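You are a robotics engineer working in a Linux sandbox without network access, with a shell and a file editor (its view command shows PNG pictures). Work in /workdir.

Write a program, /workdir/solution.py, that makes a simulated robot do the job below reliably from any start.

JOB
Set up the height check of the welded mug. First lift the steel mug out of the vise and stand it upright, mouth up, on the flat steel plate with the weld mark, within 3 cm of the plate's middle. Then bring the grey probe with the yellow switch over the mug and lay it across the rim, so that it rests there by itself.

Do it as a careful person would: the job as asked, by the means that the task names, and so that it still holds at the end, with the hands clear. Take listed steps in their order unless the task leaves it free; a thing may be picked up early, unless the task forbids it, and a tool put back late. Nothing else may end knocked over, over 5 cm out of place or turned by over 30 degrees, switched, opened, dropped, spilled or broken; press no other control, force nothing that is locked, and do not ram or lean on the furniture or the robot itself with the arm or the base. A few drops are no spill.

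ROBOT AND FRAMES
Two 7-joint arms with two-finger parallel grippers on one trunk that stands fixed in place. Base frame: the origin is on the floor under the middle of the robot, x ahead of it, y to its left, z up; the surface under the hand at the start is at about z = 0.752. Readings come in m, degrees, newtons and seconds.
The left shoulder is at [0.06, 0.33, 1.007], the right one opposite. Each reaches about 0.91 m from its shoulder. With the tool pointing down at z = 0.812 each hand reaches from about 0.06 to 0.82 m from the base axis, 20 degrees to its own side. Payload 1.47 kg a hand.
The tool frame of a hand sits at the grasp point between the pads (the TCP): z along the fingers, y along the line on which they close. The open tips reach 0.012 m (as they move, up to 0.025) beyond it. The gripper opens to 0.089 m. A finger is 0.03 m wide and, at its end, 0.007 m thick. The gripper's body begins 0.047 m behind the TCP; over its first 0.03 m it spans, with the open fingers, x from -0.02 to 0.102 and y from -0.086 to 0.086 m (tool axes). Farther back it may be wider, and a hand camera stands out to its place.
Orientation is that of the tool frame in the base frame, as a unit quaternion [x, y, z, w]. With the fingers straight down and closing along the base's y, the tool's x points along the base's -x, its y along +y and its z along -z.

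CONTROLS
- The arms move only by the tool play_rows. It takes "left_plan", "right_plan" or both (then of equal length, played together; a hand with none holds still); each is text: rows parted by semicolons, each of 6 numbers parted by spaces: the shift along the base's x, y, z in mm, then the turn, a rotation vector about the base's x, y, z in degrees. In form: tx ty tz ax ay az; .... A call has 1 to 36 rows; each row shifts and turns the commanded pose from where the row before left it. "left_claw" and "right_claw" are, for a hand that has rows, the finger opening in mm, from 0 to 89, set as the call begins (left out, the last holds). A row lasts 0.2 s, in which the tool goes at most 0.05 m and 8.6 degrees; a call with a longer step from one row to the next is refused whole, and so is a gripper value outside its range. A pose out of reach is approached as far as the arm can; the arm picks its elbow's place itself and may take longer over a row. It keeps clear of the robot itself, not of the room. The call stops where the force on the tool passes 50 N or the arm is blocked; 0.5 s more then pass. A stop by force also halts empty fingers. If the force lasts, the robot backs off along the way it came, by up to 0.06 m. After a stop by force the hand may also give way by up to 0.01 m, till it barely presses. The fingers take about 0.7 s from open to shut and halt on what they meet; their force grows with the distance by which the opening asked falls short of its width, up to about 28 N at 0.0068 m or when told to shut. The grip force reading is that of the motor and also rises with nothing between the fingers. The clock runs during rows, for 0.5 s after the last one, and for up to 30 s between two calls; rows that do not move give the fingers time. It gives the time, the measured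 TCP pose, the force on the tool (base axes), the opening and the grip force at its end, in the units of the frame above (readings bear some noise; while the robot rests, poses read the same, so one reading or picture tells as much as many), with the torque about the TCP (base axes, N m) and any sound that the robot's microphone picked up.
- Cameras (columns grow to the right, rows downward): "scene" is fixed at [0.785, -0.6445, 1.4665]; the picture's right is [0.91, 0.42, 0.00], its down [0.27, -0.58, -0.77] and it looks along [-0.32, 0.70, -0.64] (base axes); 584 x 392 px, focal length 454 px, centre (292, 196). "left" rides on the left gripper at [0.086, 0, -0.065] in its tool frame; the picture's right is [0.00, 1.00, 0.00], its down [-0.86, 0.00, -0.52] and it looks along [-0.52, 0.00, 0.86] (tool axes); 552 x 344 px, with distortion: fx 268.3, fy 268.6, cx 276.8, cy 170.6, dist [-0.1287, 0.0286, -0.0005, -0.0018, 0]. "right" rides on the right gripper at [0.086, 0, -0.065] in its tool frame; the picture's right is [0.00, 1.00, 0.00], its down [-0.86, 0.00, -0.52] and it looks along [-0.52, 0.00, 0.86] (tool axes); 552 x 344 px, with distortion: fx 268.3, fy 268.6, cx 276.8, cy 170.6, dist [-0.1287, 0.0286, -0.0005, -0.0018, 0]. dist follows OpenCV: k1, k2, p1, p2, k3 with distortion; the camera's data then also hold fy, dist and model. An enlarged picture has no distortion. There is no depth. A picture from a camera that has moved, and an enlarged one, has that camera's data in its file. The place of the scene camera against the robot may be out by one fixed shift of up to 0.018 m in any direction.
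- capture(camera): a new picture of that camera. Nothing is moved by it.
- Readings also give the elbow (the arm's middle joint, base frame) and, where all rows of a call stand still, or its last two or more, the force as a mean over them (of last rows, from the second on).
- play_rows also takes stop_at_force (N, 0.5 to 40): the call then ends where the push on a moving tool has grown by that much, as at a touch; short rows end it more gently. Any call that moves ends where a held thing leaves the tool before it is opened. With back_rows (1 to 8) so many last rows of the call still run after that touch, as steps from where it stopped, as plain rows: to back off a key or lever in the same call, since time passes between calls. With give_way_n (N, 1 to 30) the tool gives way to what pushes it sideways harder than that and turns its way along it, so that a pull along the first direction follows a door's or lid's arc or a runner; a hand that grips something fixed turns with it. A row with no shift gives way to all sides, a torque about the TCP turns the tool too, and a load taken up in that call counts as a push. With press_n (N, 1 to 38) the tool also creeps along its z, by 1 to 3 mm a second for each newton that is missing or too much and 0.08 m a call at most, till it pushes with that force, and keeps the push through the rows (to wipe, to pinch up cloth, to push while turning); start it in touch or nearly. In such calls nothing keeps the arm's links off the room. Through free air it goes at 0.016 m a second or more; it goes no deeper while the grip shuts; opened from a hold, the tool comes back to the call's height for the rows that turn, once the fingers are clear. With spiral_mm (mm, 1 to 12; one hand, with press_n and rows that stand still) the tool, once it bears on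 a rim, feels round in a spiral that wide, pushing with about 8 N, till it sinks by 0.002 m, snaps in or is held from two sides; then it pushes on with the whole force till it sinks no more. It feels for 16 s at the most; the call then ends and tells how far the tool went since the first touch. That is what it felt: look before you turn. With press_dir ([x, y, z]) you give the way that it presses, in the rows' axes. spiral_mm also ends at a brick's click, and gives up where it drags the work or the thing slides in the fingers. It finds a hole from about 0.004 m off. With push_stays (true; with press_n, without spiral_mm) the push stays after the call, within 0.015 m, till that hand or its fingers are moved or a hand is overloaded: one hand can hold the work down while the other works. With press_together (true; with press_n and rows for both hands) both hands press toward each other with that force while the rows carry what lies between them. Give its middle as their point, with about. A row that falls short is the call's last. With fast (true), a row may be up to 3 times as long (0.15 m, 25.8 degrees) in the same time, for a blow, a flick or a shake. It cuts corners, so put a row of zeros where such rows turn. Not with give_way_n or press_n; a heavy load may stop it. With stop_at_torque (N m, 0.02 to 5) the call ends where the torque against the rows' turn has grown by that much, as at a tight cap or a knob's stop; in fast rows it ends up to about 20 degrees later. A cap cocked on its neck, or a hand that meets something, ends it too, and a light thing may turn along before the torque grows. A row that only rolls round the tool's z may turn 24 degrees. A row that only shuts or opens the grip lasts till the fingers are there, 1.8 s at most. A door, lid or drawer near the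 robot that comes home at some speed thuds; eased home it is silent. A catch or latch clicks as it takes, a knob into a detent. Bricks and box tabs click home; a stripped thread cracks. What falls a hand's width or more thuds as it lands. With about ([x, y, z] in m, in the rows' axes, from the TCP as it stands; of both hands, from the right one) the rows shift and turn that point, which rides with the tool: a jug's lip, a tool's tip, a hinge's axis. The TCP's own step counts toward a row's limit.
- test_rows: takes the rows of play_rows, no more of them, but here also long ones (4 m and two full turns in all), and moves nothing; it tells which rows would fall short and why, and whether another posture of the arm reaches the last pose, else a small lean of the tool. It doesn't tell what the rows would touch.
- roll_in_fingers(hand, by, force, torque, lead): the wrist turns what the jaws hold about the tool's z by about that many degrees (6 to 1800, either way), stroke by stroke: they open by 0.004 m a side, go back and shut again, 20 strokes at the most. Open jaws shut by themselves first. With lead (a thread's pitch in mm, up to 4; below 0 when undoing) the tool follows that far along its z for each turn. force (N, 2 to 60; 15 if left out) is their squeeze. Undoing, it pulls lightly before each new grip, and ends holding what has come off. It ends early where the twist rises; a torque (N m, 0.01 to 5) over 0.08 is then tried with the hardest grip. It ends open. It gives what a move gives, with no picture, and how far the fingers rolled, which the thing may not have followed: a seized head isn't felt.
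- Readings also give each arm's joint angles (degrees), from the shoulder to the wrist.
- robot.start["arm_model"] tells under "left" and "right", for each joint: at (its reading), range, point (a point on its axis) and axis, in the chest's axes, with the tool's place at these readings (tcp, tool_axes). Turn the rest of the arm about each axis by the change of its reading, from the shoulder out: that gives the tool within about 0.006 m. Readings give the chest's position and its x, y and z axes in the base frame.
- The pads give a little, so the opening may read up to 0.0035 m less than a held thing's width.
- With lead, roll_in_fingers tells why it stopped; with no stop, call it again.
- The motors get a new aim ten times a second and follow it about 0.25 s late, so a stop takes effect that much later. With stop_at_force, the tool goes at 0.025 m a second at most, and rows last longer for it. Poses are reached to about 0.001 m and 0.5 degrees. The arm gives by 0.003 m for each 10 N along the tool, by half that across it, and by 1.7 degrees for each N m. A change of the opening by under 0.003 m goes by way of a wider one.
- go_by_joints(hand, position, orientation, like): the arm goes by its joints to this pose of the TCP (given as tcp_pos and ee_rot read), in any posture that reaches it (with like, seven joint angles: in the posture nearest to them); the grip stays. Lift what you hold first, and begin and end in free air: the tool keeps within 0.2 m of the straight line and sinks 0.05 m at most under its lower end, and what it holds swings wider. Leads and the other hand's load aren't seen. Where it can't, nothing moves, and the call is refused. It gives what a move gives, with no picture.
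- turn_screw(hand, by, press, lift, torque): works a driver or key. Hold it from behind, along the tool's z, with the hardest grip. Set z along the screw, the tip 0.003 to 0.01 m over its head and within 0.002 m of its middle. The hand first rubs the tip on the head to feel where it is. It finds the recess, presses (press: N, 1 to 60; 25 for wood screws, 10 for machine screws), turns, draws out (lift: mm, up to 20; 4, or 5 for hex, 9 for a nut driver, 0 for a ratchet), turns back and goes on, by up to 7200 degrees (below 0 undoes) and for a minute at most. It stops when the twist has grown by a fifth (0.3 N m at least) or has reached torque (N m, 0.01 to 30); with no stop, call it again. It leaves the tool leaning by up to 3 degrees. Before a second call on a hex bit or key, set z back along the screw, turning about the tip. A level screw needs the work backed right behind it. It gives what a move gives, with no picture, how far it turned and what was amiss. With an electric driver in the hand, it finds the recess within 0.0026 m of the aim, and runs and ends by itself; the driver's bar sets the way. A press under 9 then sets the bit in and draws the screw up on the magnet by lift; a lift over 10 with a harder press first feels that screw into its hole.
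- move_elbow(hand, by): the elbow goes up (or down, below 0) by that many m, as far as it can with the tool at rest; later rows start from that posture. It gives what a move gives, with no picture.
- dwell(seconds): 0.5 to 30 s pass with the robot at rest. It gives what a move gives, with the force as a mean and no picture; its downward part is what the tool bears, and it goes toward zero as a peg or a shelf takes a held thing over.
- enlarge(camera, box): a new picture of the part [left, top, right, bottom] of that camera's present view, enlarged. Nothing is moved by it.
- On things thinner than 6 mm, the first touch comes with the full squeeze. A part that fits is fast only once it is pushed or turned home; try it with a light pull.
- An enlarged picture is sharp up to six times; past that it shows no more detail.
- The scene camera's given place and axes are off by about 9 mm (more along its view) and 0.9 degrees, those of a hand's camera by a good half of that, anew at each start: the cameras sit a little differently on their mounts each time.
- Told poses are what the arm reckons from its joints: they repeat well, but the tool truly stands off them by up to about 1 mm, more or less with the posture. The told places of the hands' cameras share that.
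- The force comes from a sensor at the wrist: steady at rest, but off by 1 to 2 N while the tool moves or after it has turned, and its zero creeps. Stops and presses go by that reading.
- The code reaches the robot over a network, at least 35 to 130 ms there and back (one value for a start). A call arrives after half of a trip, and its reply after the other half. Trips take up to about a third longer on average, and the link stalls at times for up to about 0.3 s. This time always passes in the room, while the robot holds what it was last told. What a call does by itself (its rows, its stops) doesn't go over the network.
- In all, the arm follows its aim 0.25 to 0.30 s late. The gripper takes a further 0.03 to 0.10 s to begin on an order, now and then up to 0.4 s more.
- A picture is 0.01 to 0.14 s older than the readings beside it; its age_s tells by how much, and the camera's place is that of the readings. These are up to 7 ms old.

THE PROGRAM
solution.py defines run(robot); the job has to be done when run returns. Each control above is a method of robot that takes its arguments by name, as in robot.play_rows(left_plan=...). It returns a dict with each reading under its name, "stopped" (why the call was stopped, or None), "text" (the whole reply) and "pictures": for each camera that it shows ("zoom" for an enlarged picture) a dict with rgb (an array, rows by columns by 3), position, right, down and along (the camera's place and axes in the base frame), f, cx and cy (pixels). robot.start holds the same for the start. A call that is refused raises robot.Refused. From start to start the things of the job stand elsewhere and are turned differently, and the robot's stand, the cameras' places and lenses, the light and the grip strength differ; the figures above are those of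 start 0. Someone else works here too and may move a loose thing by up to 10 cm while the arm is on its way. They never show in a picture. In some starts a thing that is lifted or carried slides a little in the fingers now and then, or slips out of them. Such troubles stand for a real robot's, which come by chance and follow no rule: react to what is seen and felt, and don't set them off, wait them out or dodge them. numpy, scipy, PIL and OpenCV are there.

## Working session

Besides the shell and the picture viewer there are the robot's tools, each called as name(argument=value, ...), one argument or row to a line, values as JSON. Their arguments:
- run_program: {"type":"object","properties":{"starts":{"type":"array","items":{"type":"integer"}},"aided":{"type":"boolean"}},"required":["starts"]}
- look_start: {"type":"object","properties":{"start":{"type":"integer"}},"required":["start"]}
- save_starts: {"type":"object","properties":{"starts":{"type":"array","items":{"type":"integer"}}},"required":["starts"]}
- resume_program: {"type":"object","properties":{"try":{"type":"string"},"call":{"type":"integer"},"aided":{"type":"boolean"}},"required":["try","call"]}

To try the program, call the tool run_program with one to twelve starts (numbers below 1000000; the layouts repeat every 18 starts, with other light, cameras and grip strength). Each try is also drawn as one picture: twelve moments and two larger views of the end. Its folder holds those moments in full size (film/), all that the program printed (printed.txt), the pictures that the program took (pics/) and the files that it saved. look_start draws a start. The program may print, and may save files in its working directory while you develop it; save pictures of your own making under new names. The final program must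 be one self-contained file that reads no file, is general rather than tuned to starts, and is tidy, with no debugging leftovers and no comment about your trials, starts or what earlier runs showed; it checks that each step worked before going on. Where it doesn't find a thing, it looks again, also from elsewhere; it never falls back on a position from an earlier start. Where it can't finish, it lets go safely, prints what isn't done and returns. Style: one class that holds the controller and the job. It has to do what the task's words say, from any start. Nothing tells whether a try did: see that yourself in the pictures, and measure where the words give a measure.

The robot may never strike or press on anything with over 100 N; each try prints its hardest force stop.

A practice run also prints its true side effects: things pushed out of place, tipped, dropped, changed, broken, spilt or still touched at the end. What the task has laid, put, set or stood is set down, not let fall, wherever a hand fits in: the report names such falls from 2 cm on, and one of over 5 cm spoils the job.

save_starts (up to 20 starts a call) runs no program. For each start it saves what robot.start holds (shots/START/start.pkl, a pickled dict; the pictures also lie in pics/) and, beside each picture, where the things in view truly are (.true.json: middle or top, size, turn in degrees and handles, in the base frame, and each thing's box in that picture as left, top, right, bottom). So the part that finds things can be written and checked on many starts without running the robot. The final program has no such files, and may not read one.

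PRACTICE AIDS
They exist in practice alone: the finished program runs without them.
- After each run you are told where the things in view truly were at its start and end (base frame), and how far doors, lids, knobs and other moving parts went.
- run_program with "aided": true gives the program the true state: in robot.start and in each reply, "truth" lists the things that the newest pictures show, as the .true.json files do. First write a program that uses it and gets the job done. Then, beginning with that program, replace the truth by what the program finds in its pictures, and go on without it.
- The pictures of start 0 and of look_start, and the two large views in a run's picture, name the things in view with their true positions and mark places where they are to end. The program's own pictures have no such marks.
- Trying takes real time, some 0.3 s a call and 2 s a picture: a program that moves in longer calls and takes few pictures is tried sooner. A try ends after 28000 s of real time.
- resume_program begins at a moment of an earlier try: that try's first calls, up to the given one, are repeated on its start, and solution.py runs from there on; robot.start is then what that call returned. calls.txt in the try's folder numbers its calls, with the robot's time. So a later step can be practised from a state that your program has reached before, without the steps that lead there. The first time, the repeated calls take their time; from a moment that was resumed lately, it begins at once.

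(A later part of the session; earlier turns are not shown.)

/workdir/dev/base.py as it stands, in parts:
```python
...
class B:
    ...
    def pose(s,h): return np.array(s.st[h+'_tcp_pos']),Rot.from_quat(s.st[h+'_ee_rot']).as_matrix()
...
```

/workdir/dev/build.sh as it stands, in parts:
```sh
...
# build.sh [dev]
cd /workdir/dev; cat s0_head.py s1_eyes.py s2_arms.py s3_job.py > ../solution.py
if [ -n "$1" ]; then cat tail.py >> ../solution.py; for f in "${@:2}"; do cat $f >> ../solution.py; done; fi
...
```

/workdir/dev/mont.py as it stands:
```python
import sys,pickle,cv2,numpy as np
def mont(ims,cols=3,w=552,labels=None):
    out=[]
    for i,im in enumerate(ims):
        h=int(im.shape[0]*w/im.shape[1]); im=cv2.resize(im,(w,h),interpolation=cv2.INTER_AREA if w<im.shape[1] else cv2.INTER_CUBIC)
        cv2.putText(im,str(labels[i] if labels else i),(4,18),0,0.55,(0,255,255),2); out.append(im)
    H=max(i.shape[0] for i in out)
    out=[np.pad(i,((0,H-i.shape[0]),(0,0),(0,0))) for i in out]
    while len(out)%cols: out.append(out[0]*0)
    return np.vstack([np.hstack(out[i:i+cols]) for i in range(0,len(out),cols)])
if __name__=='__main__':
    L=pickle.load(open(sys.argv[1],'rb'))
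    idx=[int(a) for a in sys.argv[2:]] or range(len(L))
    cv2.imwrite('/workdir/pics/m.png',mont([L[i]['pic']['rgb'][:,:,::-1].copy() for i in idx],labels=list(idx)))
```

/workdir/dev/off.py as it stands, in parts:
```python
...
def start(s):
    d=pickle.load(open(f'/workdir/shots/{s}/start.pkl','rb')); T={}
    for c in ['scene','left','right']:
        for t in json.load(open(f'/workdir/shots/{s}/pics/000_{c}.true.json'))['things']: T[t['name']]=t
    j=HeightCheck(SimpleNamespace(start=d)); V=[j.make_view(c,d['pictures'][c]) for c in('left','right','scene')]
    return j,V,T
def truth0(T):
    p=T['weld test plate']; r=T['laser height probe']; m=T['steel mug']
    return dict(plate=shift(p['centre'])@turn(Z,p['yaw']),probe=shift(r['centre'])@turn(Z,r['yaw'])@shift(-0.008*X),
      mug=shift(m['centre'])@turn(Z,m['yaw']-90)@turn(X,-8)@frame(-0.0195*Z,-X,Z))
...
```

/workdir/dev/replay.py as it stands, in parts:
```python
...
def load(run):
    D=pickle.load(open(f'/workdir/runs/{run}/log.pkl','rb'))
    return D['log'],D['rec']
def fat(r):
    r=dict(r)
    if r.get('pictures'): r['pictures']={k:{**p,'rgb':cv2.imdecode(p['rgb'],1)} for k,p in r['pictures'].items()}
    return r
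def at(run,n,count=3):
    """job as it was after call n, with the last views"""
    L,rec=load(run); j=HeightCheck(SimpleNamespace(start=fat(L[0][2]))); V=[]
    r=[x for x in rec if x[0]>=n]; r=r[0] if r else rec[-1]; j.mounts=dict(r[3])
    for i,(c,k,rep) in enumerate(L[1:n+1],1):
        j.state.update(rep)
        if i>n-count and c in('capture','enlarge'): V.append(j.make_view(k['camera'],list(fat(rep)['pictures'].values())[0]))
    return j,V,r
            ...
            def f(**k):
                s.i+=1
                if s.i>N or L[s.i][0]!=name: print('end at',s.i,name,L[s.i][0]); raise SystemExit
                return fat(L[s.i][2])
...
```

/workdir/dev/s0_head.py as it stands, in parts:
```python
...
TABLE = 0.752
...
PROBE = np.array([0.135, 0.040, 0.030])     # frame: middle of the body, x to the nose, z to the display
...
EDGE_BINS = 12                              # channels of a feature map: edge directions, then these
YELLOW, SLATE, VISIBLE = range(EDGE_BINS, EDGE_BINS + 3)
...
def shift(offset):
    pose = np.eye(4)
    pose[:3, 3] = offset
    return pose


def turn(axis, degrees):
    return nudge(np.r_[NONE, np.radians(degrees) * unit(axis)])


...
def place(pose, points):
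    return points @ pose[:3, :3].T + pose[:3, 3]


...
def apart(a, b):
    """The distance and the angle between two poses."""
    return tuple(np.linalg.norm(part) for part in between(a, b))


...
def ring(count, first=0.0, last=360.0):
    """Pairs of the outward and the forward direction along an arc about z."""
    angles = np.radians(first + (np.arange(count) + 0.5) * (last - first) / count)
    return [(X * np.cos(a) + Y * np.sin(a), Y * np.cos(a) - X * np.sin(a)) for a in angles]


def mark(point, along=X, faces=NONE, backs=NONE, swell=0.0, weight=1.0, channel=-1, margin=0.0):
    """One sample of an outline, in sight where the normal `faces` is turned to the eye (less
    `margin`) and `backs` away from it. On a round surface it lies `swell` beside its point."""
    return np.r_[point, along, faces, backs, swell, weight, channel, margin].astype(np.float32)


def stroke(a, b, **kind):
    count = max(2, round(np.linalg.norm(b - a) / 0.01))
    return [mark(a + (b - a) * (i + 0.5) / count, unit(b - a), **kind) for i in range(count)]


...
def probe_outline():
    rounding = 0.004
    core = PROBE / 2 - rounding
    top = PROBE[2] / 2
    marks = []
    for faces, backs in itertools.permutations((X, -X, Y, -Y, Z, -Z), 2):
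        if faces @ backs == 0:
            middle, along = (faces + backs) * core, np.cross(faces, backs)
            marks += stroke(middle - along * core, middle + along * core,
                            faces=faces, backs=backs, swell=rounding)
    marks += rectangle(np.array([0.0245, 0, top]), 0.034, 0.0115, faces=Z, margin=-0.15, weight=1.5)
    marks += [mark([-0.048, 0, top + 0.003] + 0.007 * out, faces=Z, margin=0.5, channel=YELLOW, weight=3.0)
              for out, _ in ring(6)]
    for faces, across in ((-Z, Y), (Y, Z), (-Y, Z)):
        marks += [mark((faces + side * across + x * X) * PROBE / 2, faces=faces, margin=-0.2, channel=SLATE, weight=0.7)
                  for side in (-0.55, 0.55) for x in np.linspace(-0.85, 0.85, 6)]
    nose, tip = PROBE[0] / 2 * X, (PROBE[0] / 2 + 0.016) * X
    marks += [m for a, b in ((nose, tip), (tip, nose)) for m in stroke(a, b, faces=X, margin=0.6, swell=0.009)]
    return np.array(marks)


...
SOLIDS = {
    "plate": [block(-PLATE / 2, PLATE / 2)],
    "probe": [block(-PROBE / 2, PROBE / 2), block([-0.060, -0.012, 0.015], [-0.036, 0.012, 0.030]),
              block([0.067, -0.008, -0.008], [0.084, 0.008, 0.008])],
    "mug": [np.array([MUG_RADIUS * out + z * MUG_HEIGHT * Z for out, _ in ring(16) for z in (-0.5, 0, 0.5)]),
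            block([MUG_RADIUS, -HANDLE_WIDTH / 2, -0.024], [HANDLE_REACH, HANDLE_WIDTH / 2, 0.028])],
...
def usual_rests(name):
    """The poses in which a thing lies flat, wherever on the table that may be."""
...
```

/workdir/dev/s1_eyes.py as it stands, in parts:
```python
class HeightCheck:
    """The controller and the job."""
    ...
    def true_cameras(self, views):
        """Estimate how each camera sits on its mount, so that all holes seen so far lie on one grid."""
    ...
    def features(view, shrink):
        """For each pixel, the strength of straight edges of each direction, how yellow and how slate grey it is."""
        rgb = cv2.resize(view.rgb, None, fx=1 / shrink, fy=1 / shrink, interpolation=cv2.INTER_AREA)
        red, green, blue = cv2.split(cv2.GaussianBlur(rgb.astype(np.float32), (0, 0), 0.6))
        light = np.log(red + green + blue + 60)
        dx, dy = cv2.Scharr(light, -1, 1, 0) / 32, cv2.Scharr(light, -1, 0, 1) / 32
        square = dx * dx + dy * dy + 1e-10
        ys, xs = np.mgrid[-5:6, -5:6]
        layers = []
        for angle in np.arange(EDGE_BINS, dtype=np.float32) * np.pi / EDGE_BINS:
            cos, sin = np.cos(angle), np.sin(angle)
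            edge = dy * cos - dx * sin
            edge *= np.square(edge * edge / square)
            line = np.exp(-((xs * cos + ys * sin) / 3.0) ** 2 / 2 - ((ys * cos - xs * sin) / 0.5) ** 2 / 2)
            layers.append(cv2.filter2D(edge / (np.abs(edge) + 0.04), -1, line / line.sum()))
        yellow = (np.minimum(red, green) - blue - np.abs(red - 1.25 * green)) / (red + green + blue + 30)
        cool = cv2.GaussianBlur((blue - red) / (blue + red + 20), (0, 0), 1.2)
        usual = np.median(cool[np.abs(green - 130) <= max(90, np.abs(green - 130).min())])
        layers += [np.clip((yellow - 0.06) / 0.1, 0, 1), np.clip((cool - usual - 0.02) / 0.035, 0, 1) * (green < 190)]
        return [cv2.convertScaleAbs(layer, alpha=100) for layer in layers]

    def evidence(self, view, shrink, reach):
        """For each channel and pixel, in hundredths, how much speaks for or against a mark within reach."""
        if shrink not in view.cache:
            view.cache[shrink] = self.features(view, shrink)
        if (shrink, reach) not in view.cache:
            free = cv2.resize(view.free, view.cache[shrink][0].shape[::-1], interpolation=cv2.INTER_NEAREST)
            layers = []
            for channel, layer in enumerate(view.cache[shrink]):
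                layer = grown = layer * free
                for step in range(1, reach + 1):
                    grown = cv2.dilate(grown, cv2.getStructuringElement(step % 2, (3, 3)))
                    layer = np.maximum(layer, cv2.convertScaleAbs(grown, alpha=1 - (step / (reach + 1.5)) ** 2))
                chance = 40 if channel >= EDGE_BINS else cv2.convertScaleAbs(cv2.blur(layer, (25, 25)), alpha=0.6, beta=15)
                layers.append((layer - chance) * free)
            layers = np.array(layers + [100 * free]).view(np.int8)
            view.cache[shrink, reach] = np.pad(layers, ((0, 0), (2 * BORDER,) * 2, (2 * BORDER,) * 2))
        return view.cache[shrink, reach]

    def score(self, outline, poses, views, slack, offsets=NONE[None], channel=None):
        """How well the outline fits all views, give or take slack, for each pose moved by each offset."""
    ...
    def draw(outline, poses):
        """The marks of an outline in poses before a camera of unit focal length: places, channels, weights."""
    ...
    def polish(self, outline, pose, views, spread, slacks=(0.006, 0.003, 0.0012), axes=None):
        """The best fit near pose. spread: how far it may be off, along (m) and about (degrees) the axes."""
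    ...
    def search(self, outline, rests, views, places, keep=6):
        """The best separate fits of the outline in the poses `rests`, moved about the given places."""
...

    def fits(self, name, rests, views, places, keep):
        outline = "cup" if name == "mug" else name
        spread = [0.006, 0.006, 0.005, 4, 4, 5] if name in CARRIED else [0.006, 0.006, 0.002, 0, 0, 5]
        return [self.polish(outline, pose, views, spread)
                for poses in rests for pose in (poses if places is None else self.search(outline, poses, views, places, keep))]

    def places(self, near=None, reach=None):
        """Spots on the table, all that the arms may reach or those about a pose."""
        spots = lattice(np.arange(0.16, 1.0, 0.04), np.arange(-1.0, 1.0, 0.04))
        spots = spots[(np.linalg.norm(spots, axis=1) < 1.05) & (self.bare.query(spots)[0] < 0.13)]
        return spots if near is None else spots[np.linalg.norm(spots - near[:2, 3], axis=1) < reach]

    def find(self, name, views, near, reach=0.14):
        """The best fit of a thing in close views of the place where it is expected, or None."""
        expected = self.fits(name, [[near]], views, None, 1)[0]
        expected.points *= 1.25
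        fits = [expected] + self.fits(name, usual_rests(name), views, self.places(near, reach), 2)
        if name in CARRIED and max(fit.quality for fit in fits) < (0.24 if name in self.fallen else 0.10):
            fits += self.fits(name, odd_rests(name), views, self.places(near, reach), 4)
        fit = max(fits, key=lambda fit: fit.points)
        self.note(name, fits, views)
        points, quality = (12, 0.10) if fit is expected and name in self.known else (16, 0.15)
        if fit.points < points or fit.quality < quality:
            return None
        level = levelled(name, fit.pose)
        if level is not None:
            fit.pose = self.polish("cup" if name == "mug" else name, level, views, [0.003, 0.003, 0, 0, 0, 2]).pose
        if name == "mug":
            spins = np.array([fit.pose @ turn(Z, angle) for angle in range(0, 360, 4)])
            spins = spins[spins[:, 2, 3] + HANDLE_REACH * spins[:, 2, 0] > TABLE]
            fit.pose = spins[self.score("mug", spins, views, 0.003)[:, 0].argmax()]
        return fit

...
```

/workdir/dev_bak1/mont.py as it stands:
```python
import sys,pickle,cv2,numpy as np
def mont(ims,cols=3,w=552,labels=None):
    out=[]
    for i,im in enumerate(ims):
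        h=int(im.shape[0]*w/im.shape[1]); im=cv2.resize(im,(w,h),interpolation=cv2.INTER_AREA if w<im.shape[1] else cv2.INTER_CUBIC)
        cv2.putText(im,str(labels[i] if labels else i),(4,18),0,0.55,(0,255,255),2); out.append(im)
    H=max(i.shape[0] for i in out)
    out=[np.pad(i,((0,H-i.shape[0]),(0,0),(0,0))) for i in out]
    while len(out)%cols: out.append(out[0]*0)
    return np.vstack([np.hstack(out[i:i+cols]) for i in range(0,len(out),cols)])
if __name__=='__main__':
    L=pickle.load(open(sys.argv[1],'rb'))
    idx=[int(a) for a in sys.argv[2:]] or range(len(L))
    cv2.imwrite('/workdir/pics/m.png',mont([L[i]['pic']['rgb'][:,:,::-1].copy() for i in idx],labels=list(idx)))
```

```bash
cd /workdir/dev && python - <<'EOF'
p='s1_eyes.py'; s=open(p).read()
a=s.index("        light = np.log(red + green + blue + 60)"); b=s.index("        dx, dy = cv2.Scharr")
s=s[:a]+'''        yellow = (np.minimum(red, green) - blue - np.abs(red - 1.25 * green)) / (red + green + blue + 30)
        cool = cv2.GaussianBlur((blue - red) / (blue + red + 20), (0, 0), 1.2)
        usual = np.median(cool[np.abs(green - 130) <= max(90, np.abs(green - 130).min())])
        slate = np.clip((cool - usual - 0.02) / 0.035, 0, 1) * np.clip((200 - green) / 40, 0, 1)
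        light = np.log(red + green + blue + 60) - DK * slate
'''+s[b:]
a=s.index("        yellow = (np.minimum(red, green)",s.index("layers.append(cv2.filter2D")); b=s.index("        return [cv2.convertScaleAbs(layer, alpha=100)")
s=s[:a]+"        layers += [np.clip((yellow - 0.06) / 0.1, 0, 1), slate]\n"+s[b:]
open(p,'w').write(s)
EOF
cat > t9.py <<'EOF'
import off,os
off.DK=float(os.environ['DK'])
from replay import *
def tpose(T):
    return np.array(T['probe']['centre'])
for run,ns in (('014_start11',(84,91,103,105,157,162,220,243,251,260)),('014_start3',(85,165,170,188)),('014_start0',(61,))):
    L,rec=load(run)
    j0=HeightCheck(SimpleNamespace(start=fat(L[0][2]))); j0.true_cameras(list(j0.first_views.values()))
    for n in ns:
        T=[r for r in rec if r[0]>=n][0][4]
        j,V,_=at(run,n,3); j.bare=j0.bare; c=tpose(T); t=time.time()
        F=j.fits('probe',usual_rests('probe'),V,j.places(shift(c),0.14),2); F.sort(key=lambda f:-f.points)
        print(run[-7:],n,len(V),T['probe']['tilt'],' '.join('%.0f/%.2f@%d,%d'%(f.points,f.quality,1000*np.linalg.norm(place(f.pose,0.008*X)-c),np.degrees(np.arccos(np.clip(f.pose[2,2],-1,1)))) for f in F[:4]),flush=True)
EOF
DK=0 python t9.py > /tmp/a & DK=0.3 python t9.py > /tmp/b; wait; paste -d'\n' /tmp/a /tmp/b
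```

```text
start11 84 3 171 35/0.22@3,173 29/0.18@16,171 24/0.13@17,91 18/0.10@26,95
start11 84 3 171 38/0.24@3,173 32/0.21@16,171 27/0.15@17,90 27/0.15@2,91
start11 91 3 171 33/0.20@0,169 30/0.19@16,171 25/0.14@3,94 23/0.13@17,91
start11 91 3 171 33/0.20@4,173 32/0.20@14,171 28/0.16@16,90 27/0.15@2,91
start11 103 3 171 27/0.24@2,169 20/0.18@14,93 19/0.18@2,91 19/0.17@11,175
start11 103 3 171 27/0.24@2,169 20/0.19@3,91 20/0.11@4,10 20/0.17@11,175
start11 105 3 171 36/0.23@0,169 35/0.22@14,168 27/0.17@16,93 26/0.17@3,93
start11 105 3 171 30/0.18@14,172 30/0.19@3,91 29/0.18@16,90 28/0.15@5,174
start11 157 3 171 38/0.23@5,175 36/0.24@16,169 29/0.18@2,91 28/0.17@17,90
start11 157 3 171 41/0.24@3,175 39/0.27@16,169 32/0.20@2,90 31/0.19@17,90
start11 162 3 171 36/0.23@4,175 35/0.26@15,168 23/0.15@2,92 23/0.15@17,91
start11 162 3 171 39/0.28@15,168 38/0.24@4,175 27/0.17@1,90 26/0.17@16,90
start11 220 3 171 39/0.23@4,175 33/0.22@15,171 28/0.17@2,92 28/0.17@17,93
start11 220 3 171 41/0.28@15,167 40/0.24@3,175 32/0.19@1,91 31/0.19@1,90
start11 243 3 171 39/0.24@4,173 31/0.20@16,171 27/0.15@17,90 19/0.10@10,98
start11 243 3 171 39/0.24@3,171 31/0.20@16,171 30/0.16@16,89 28/0.16@1,90
start11 251 3 171 38/0.25@4,175 32/0.22@15,90 31/0.22@15,171 26/0.17@1,90
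start11 251 3 171 38/0.25@4,174 35/0.25@15,89 35/0.24@15,169 29/0.19@1,89
start11 260 3 171 38/0.24@3,174 35/0.24@16,170 27/0.17@1,98 27/0.17@16,97
start11 260 3 171 42/0.26@3,175 38/0.26@16,167 29/0.18@1,89 28/0.18@16,89
_start3 85 3 90 54/0.27@2,87 30/0.13@17,2 26/0.18@18,173 23/0.12@18,99
_start3 85 3 90 49/0.25@3,85 30/0.12@17,2 23/0.14@11,171 19/0.13@20,172
_start3 165 3 90 57/0.27@2,84 40/0.21@6,97 28/0.16@21,95 28/0.12@16,4
_start3 165 3 90 57/0.28@3,83 42/0.22@4,96 30/0.17@22,94 30/0.19@113,95
_start3 170 3 90 52/0.30@1,86 23/0.16@14,169 22/0.15@12,90 22/0.10@19,5
_start3 170 3 90 49/0.28@2,84 22/0.16@14,169 22/0.15@12,88 21/0.10@20,5
_start3 188 3 90 53/0.29@1,89 24/0.11@10,10 22/0.16@17,177 19/0.11@27,89
_start3 188 3 90 52/0.28@1,89 22/0.10@8,10 19/0.11@27,88 16/0.11@19,174
_start0 61 2 0 49/0.28@2,1 26/0.15@25,85 21/0.21@71,86 21/0.14@10,94
_start0 61 2 0 49/0.29@2,1 29/0.17@25,85 24/0.15@9,72 21/0.26@79,87
```

```bash
cd /workdir/dev && python - <<'EOF'
p='s1_eyes.py'; s=open(p).read()
s=s.replace(" - DK * slate","")
a=s.index("        return [self.polish(outline, pose, views, spread)"); b=s.index("    def places(self")
s=s[:a]+'''        fits = [self.polish(outline, pose, views, spread) for pose in poses]
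        for fit in fits:
            if place(fit.pose, np.concatenate(SOLIDS[name][:1 if name == "mug" else None]))[:, 2].min() < TABLE - 0.008:
                fit.points /= 2
        return fits

'''+s[b:]
s=s.replace('''    def fits(self, name, rests, views, places, keep):
        outline = "cup" if name == "mug" else name
''','''    def fits(self, name, rests, views, places=None, keep=1):
        """Fits from the best of each group of poses at these places. One that sinks into the table counts less."""
        outline = "cup" if name == "mug" else name
        poses = rests if places is None else [pose for group in rests
                                              for pose in self.search(outline, group, views, places, keep)]
''').replace("self.fits(name, [[near]], views, None, 1)[0]","self.fits(name, [near], views)[0]")
open(p,'w').write(s)
p='s0_head.py'; s=open(p).read()
s=s.replace('''for m in stroke(a, b, faces=X, margin=0.6, swell=0.009)]
''','''for m in stroke(a, b, faces=X, margin=0.6, swell=0.009, weight=2.0)]
    marks += [mark(tip + 0.009 * out[[2, 0, 1]], along[[2, 0, 1]], faces=out[[2, 0, 1]]) for out, along in ring(10)]
''')
open(p,'w').write(s)
EOF
DK=0 python t9.py; python - <<'EOF'
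import os; os.environ['DK']='0'
from replay import *
ims=[]
for run,n in (('014_start11',157),('014_start3',170)):
    L,rec=load(run); j0=HeightCheck(SimpleNamespace(start=fat(L[0][2]))); j0.true_cameras(list(j0.first_views.values()))
    j,V,r=at(run,n,3); j.bare=j0.bare; c=np.array(r[4]['probe']['centre'])
    f=max(j.fits('probe',usual_rests('probe'),V,j.places(shift(c),0.14),2),key=lambda f:f.points)
    ims+=[draw(j,v,[('probe',f.pose,(0,255,0))],(c,0.1),2) for v in V]
cv2.imwrite('/tmp/m.png',mont(ims,cols=3,w=460))
EOF
```

```text
start11 84 3 171 37/0.20@4,174 15/0.15@3,94 14/0.15@4,94 14/0.05@1,10
start11 91 3 171 35/0.20@1,169 22/0.11@15,90 14/0.15@3,92 14/0.15@3,93
start11 103 3 171 28/0.23@3,168 20/0.16@13,92 18/0.10@2,9 17/0.13@5,175
start11 105 3 171 22/0.08@1,10 18/0.20@14,168 16/0.19@5,91 16/0.06@15,10
start11 157 3 171 21/0.22@5,175 20/0.08@1,11 17/0.21@16,169 16/0.17@2,97
start11 162 3 171 39/0.22@4,175 26/0.15@1,97 23/0.15@17,91 17/0.24@15,168
start11 220 3 171 27/0.15@17,92 22/0.24@4,175 19/0.08@1,11 17/0.18@1,98
start11 243 3 171 36/0.20@1,169 24/0.12@18,91 18/0.07@0,10 15/0.16@3,92
start11 251 3 171 39/0.24@5,174 29/0.18@15,90 26/0.16@0,91 14/0.17@15,171
start11 260 3 171 42/0.23@4,173 31/0.17@1,98 19/0.08@1,11 18/0.22@16,168
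_start3 85 3 90 56/0.26@2,86 34/0.13@16,3 24/0.13@11,171 21/0.10@18,99
_start3 165 3 90 62/0.27@2,85 30/0.15@13,96 28/0.16@13,170 28/0.15@108,90
_start3 170 3 90 57/0.29@1,86 56/0.29@1,87 23/0.15@14,169 22/0.14@18,95
_start3 188 3 90 53/0.27@1,89 18/0.10@27,89 15/0.10@9,167 12/0.10@11,8
_start0 61 2 0 54/0.29@2,3 24/0.13@25,85 20/0.20@71,86 15/0.12@78,4
```

View /tmp/m.png

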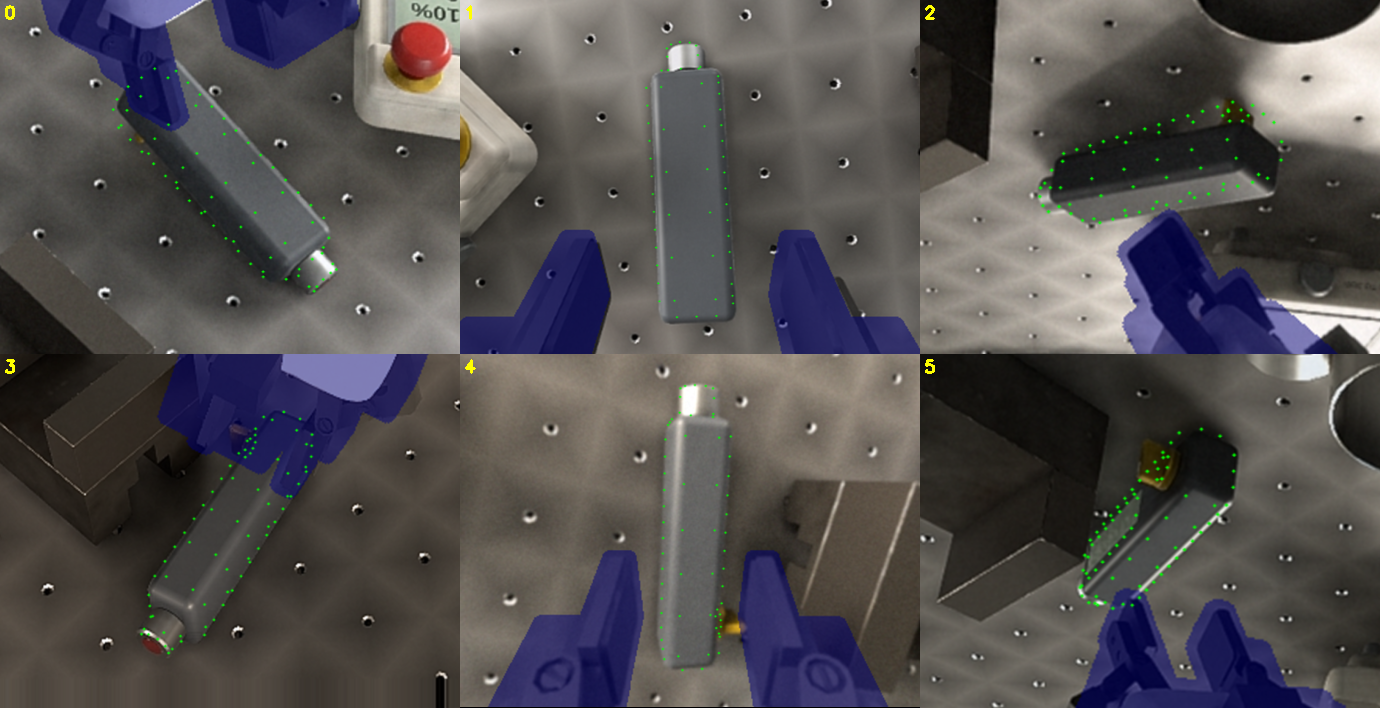

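```bash
cd /workdir/dev && python - <<'EOF'
p='s1_eyes.py'; s=open(p).read()
a=s.index("            if place(fit.pose, np.concatenate(SOLIDS[name][:1"); b=s.index("        return fits\n\n    def places")
s=s[:a]+'''            solids = np.concatenate(SOLIDS[name][:1 if name == "mug" else None])
            fit.points -= 1000 * max(0, TABLE - 0.004 - place(fit.pose, solids)[:, 2].min())
'''+s[b:]
open(p,'w').write(s)
p='s0_head.py'; s=open(p).read()
a=s.index("    for faces, across in ((-Z, Y)"); b=s.index("    nose, tip =")
s=s[:a]+s[b:]
s=s.replace('''            marks += stroke(middle - along * core, middle + along * core,
                            faces=faces, backs=backs, swell=rounding)
''','''            ends = middle - along * core, middle + along * core
            marks += stroke(*ends, faces=faces, backs=backs, swell=rounding)
            marks += stroke(*ends, faces=faces, backs=backs, swell=0.0015, channel=SLATE)[1::2]
''')
s=s.replace("top + 0.003] + 0.007 * out","top + 0.005] + 0.007 * out")
open(p,'w').write(s)
EOF
DK=0 python t9.py
```

```text
start11 84 3 171 31/0.17@1,169 17/0.10@14,174 15/0.12@1,95 12/0.09@16,97
start11 91 3 171 29/0.16@1,169 20/0.11@15,175 15/0.12@1,95 13/0.04@1,9
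start11 103 3 171 15/0.14@3,167 12/0.11@14,94 11/0.06@2,11 8/0.14@4,93
start11 105 3 171 20/0.10@1,168 18/0.10@15,178 15/0.14@5,94 15/0.05@1,10
start11 157 3 171 35/0.18@0,169 26/0.16@1,96 23/0.15@15,174 22/0.08@1,11
start11 162 3 171 32/0.18@3,171 29/0.16@4,95 26/0.16@19,95 22/0.08@1,13
start11 220 3 171 39/0.20@1,169 27/0.16@0,94 24/0.08@1,10 22/0.14@16,93
start11 243 3 171 35/0.19@1,169 18/0.10@15,177 16/0.10@16,102 16/0.11@3,94
start11 251 3 171 35/0.21@1,171 24/0.16@15,91 23/0.15@1,91 22/0.13@15,174
start11 260 3 171 41/0.21@0,169 27/0.16@0,98 25/0.09@1,10 24/0.19@15,169
_start3 85 3 90 49/0.22@2,83 22/0.09@16,4 15/0.06@21,89 15/0.08@12,171
_start3 165 3 90 65/0.27@1,84 30/0.14@21,97 25/0.12@18,87 22/0.11@108,87
_start3 170 3 90 61/0.30@1,87 19/0.12@11,169 15/0.11@109,82 12/0.08@16,6
_start3 188 3 90 49/0.24@2,86 41/0.22@1,91 11/0.07@18,165 11/0.08@11,8
_start0 61 2 0 59/0.29@2,6 23/0.13@10,96 20/0.20@80,89 15/0.12@77,3
```

```bash
cd /workdir/dev && python - <<'EOF'
p='s0_head.py'; s=open(p).read()
s=s.replace('''    nose, tip =''','''    marks += [mark((faces + x * X) * PROBE / 2, faces=faces, margin=-0.2, channel=SLATE, weight=2.0)
              for faces in (-Z, Y, -Y) for x in (-0.85, -0.7, 0.7, 0.85)]
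    nose, tip =''').replace("swell=0.0015, channel=SLATE)[1::2]","swell=0.001, channel=SLATE, weight=0.8)[1::2]")
open(p,'w').write(s)
p='s1_eyes.py'; s=open(p).read()
s=s.replace("chance = 40 if channel >= EDGE_BINS else","chance = 35 if channel >= EDGE_BINS else").replace("(cool - usual - 0.02) / 0.035","(cool - usual - 0.015) / 0.03")
open(p,'w').write(s)
EOF
DK=0 python t9.py > /tmp/a &
cat > t10.py <<'EOF'
# start pictures: seek probe and pendant
from off import *
for s in map(int,sys.argv[1:]):
    j,V,T=start(s); j.true_cameras(V); G=truth0(T); out=[]
    G['pendant']=shift(T['laser height probe']['centre'])@turn(Z,T['laser height probe']['yaw'])@shift([.010,.318,-.015])@turn(Z,-142)@shift([.004,.101,0])
    for name in('probe','pendant'):
        t=time.time(); F=j.fits(name,usual_rests(name),V,j.places(),3); F.sort(key=lambda f:-f.points)
        out.append('%s %.1fs '%(name,time.time()-t)+' '.join('%.0f/%.2f@%d,%d'%(f.points,f.quality,1000*apart(f.pose,G[name])[0],apart(f.pose,G[name])[1]) for f in F[:3]))
    print(s,' | '.join(out),flush=True)
EOF
python t10.py 0 1 2 3 4 5 6 7 8 9 10 11 12 13 14 15 16 17 23 41; wait; cat /tmp/a
```

```text
0 probe 6.4s 53/0.24@7,0 26/0.36@791,89 25/0.32@792,177 | pendant 1.3s 42/0.15@2,1 29/0.10@3,179 19/0.08@90,177
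1 probe 6.5s 77/0.29@4,1 36/0.15@19,91 32/0.15@11,80 | pendant 1.2s 64/0.22@8,0 27/0.09@7,179 17/0.06@91,179
2 probe 5.5s 24/0.11@5,0 17/0.11@21,177 15/0.08@388,122 | pendant 1.1s 43/0.25@1,0 30/0.17@5,179 20/0.13@130,179
3 probe 5.7s 89/0.31@1,0 42/0.17@15,90 30/0.11@62,90 | pendant 1.2s 31/0.19@4,2 21/0.13@3,178 17/0.10@86,179
4 probe 5.4s 68/0.27@4,2 67/0.27@4,1 26/0.36@787,91 | pendant 1.1s 43/0.17@5,0 25/0.09@139,177 20/0.07@136,1
5 probe 4.9s 81/0.27@2,0 24/0.08@15,18 23/0.12@11,95 | pendant 1.0s 40/0.19@6,0 22/0.09@3,179 18/0.12@129,179
6 probe 5.7s 59/0.30@5,1 27/0.35@787,90 26/0.30@787,178 | pendant 1.2s 51/0.20@10,0 37/0.16@6,179 23/0.10@128,177
7 probe 6.2s 46/0.17@3,1 25/0.31@795,90 25/0.31@797,178 | pendant 1.3s 14/0.04@415,49 13/0.05@2,1 9/0.02@497,52
8 probe 6.0s 48/0.21@4,1 26/0.35@796,90 26/0.32@797,177 | pendant 1.3s 13/0.05@6,1 12/0.08@1065,56 11/0.04@51,0
9 probe 6.1s 77/0.31@3,1 39/0.23@13,87 29/0.12@21,22 | pendant 1.2s 34/0.16@5,0 31/0.15@4,179 25/0.15@88,179
10 probe 5.3s 59/0.26@1,1 27/0.37@789,88 26/0.32@791,179 | pendant 1.0s 58/0.21@3,0 42/0.16@4,179 18/0.07@30,1
11 probe 5.4s 61/0.29@5,2 29/0.16@16,97 25/0.32@790,178 | pendant 1.1s 57/0.19@3,0 29/0.10@38,0 27/0.09@9,178
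12 probe 6.2s 61/0.26@2,1 30/0.33@793,169 28/0.31@791,88 | pendant 1.3s 62/0.23@5,0 34/0.12@133,178 28/0.11@4,178
13 probe 6.0s 57/0.28@10,2 26/0.35@786,89 26/0.32@788,177 | pendant 1.2s 46/0.18@7,0 33/0.14@14,179 25/0.11@98,179
14 probe 6.4s 39/0.14@3,2 31/0.35@798,91 31/0.33@799,177 | pendant 1.3s 12/0.04@384,139 12/0.04@486,54 -1/-0.00@497,50
15 probe 5.5s 68/0.35@3,0 35/0.21@13,92 24/0.18@798,175 | pendant 1.1s 36/0.22@6,0 28/0.17@5,179 12/0.09@99,178
16 probe 6.5s 36/0.17@46,6 26/0.14@4,3 23/0.16@793,90 | pendant 1.4s 34/0.21@4,0 32/0.20@5,0 16/0.04@517,145
17 probe 5.8s 77/0.32@3,1 77/0.32@2,2 27/0.15@12,89 | pendant 1.1s 43/0.19@7,0 41/0.18@4,179 16/0.10@83,179
23 probe 5.0s 62/0.29@2,3 24/0.31@388,97 24/0.18@379,178 | pendant 0.9s 40/0.19@3,0 21/0.10@2,179 14/0.07@88,174
41 probe 4.6s 73/0.35@5,1 29/0.18@14,92 24/0.12@46,179 | pendant 0.9s 48/0.24@7,0 32/0.16@3,179 16/0.10@84,179
start11 84 3 171 60/0.27@1,170 43/0.24@15,171 42/0.22@2,94 41/0.21@3,93
start11 91 3 171 59/0.27@1,169 42/0.22@3,94 41/0.24@16,171 41/0.22@1,97
start11 103 3 171 38/0.27@3,168 29/0.14@2,10 29/0.19@13,178 28/0.25@4,93
start11 105 3 171 52/0.22@1,168 41/0.24@4,93 41/0.22@15,101 40/0.24@14,168
start11 157 3 171 59/0.27@4,173 45/0.22@2,91 43/0.28@15,167 41/0.22@16,90
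start11 162 3 171 56/0.28@3,172 42/0.22@0,100 41/0.29@15,168 38/0.14@1,12
start11 220 3 171 64/0.29@1,169 50/0.25@0,96 46/0.29@14,167 43/0.22@16,93
start11 243 3 171 67/0.30@1,170 45/0.23@3,93 42/0.24@16,171 40/0.19@18,99
start11 251 3 171 59/0.31@3,173 43/0.24@15,91 40/0.24@3,91 40/0.22@14,173
start11 260 3 171 64/0.30@0,169 48/0.30@15,168 46/0.24@1,99 41/0.15@1,10
_start3 85 3 90 83/0.33@2,87 46/0.17@17,87 38/0.15@16,4 37/0.21@20,172
_start3 165 3 90 87/0.33@1,85 73/0.27@2,94 41/0.19@21,97 41/0.20@108,91
_start3 170 3 90 81/0.36@1,87 41/0.16@1,88 35/0.19@14,171 33/0.18@20,94
_start3 188 3 90 76/0.33@1,89 62/0.29@5,93 37/0.15@17,88 31/0.23@4,178
_start0 61 2 0 66/0.32@2,6 29/0.16@11,96 27/0.28@87,90 25/0.19@8,94
```

```bash
cd /workdir/dev && python - <<'EOF'
from off import *
ims=[]
for s in (0,2,14):
    j,V,T=start(s); j.true_cameras(V); G=truth0(T)
    F=j.fits('probe',usual_rests('probe'),V,j.places(),3); F.sort(key=lambda f:-f.points)
    f=[f for f in F if apart(f.pose,G['probe'])[0]>0.3][0]; print(s,f.pose[:3,3],f.points,f.sighted,[round(float(j.score('probe',f.pose[None],[v],.0012)[0,0])) for v in V],'true',[round(float(j.score('probe',F[0].pose[None],[v],.0012)[0,0])) for v in V])
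    ims+=[draw(j,v,[('probe',f.pose,(0,0,255)),('probe',F[0].pose,(0,255,0))]) for v in V]
cv2.imwrite('/tmp/m3.png',mont(ims,cols=3,w=480))
EOF
```

```text
0 [ 0.762 -0.721  0.775] 26.324546813964844 62.34425735473633 [0, 26, 0] true [29, 9, 15]
2 [ 0.726 -0.318  0.776] 15.232975006103516 177.6975555419922 [9, 12, -6] true [28, 7, -12]
14 [ 0.782 -0.573  0.773] 31.342845916748047 79.43180084228516 [9, 22, 0] true [25, 22, -8]
```

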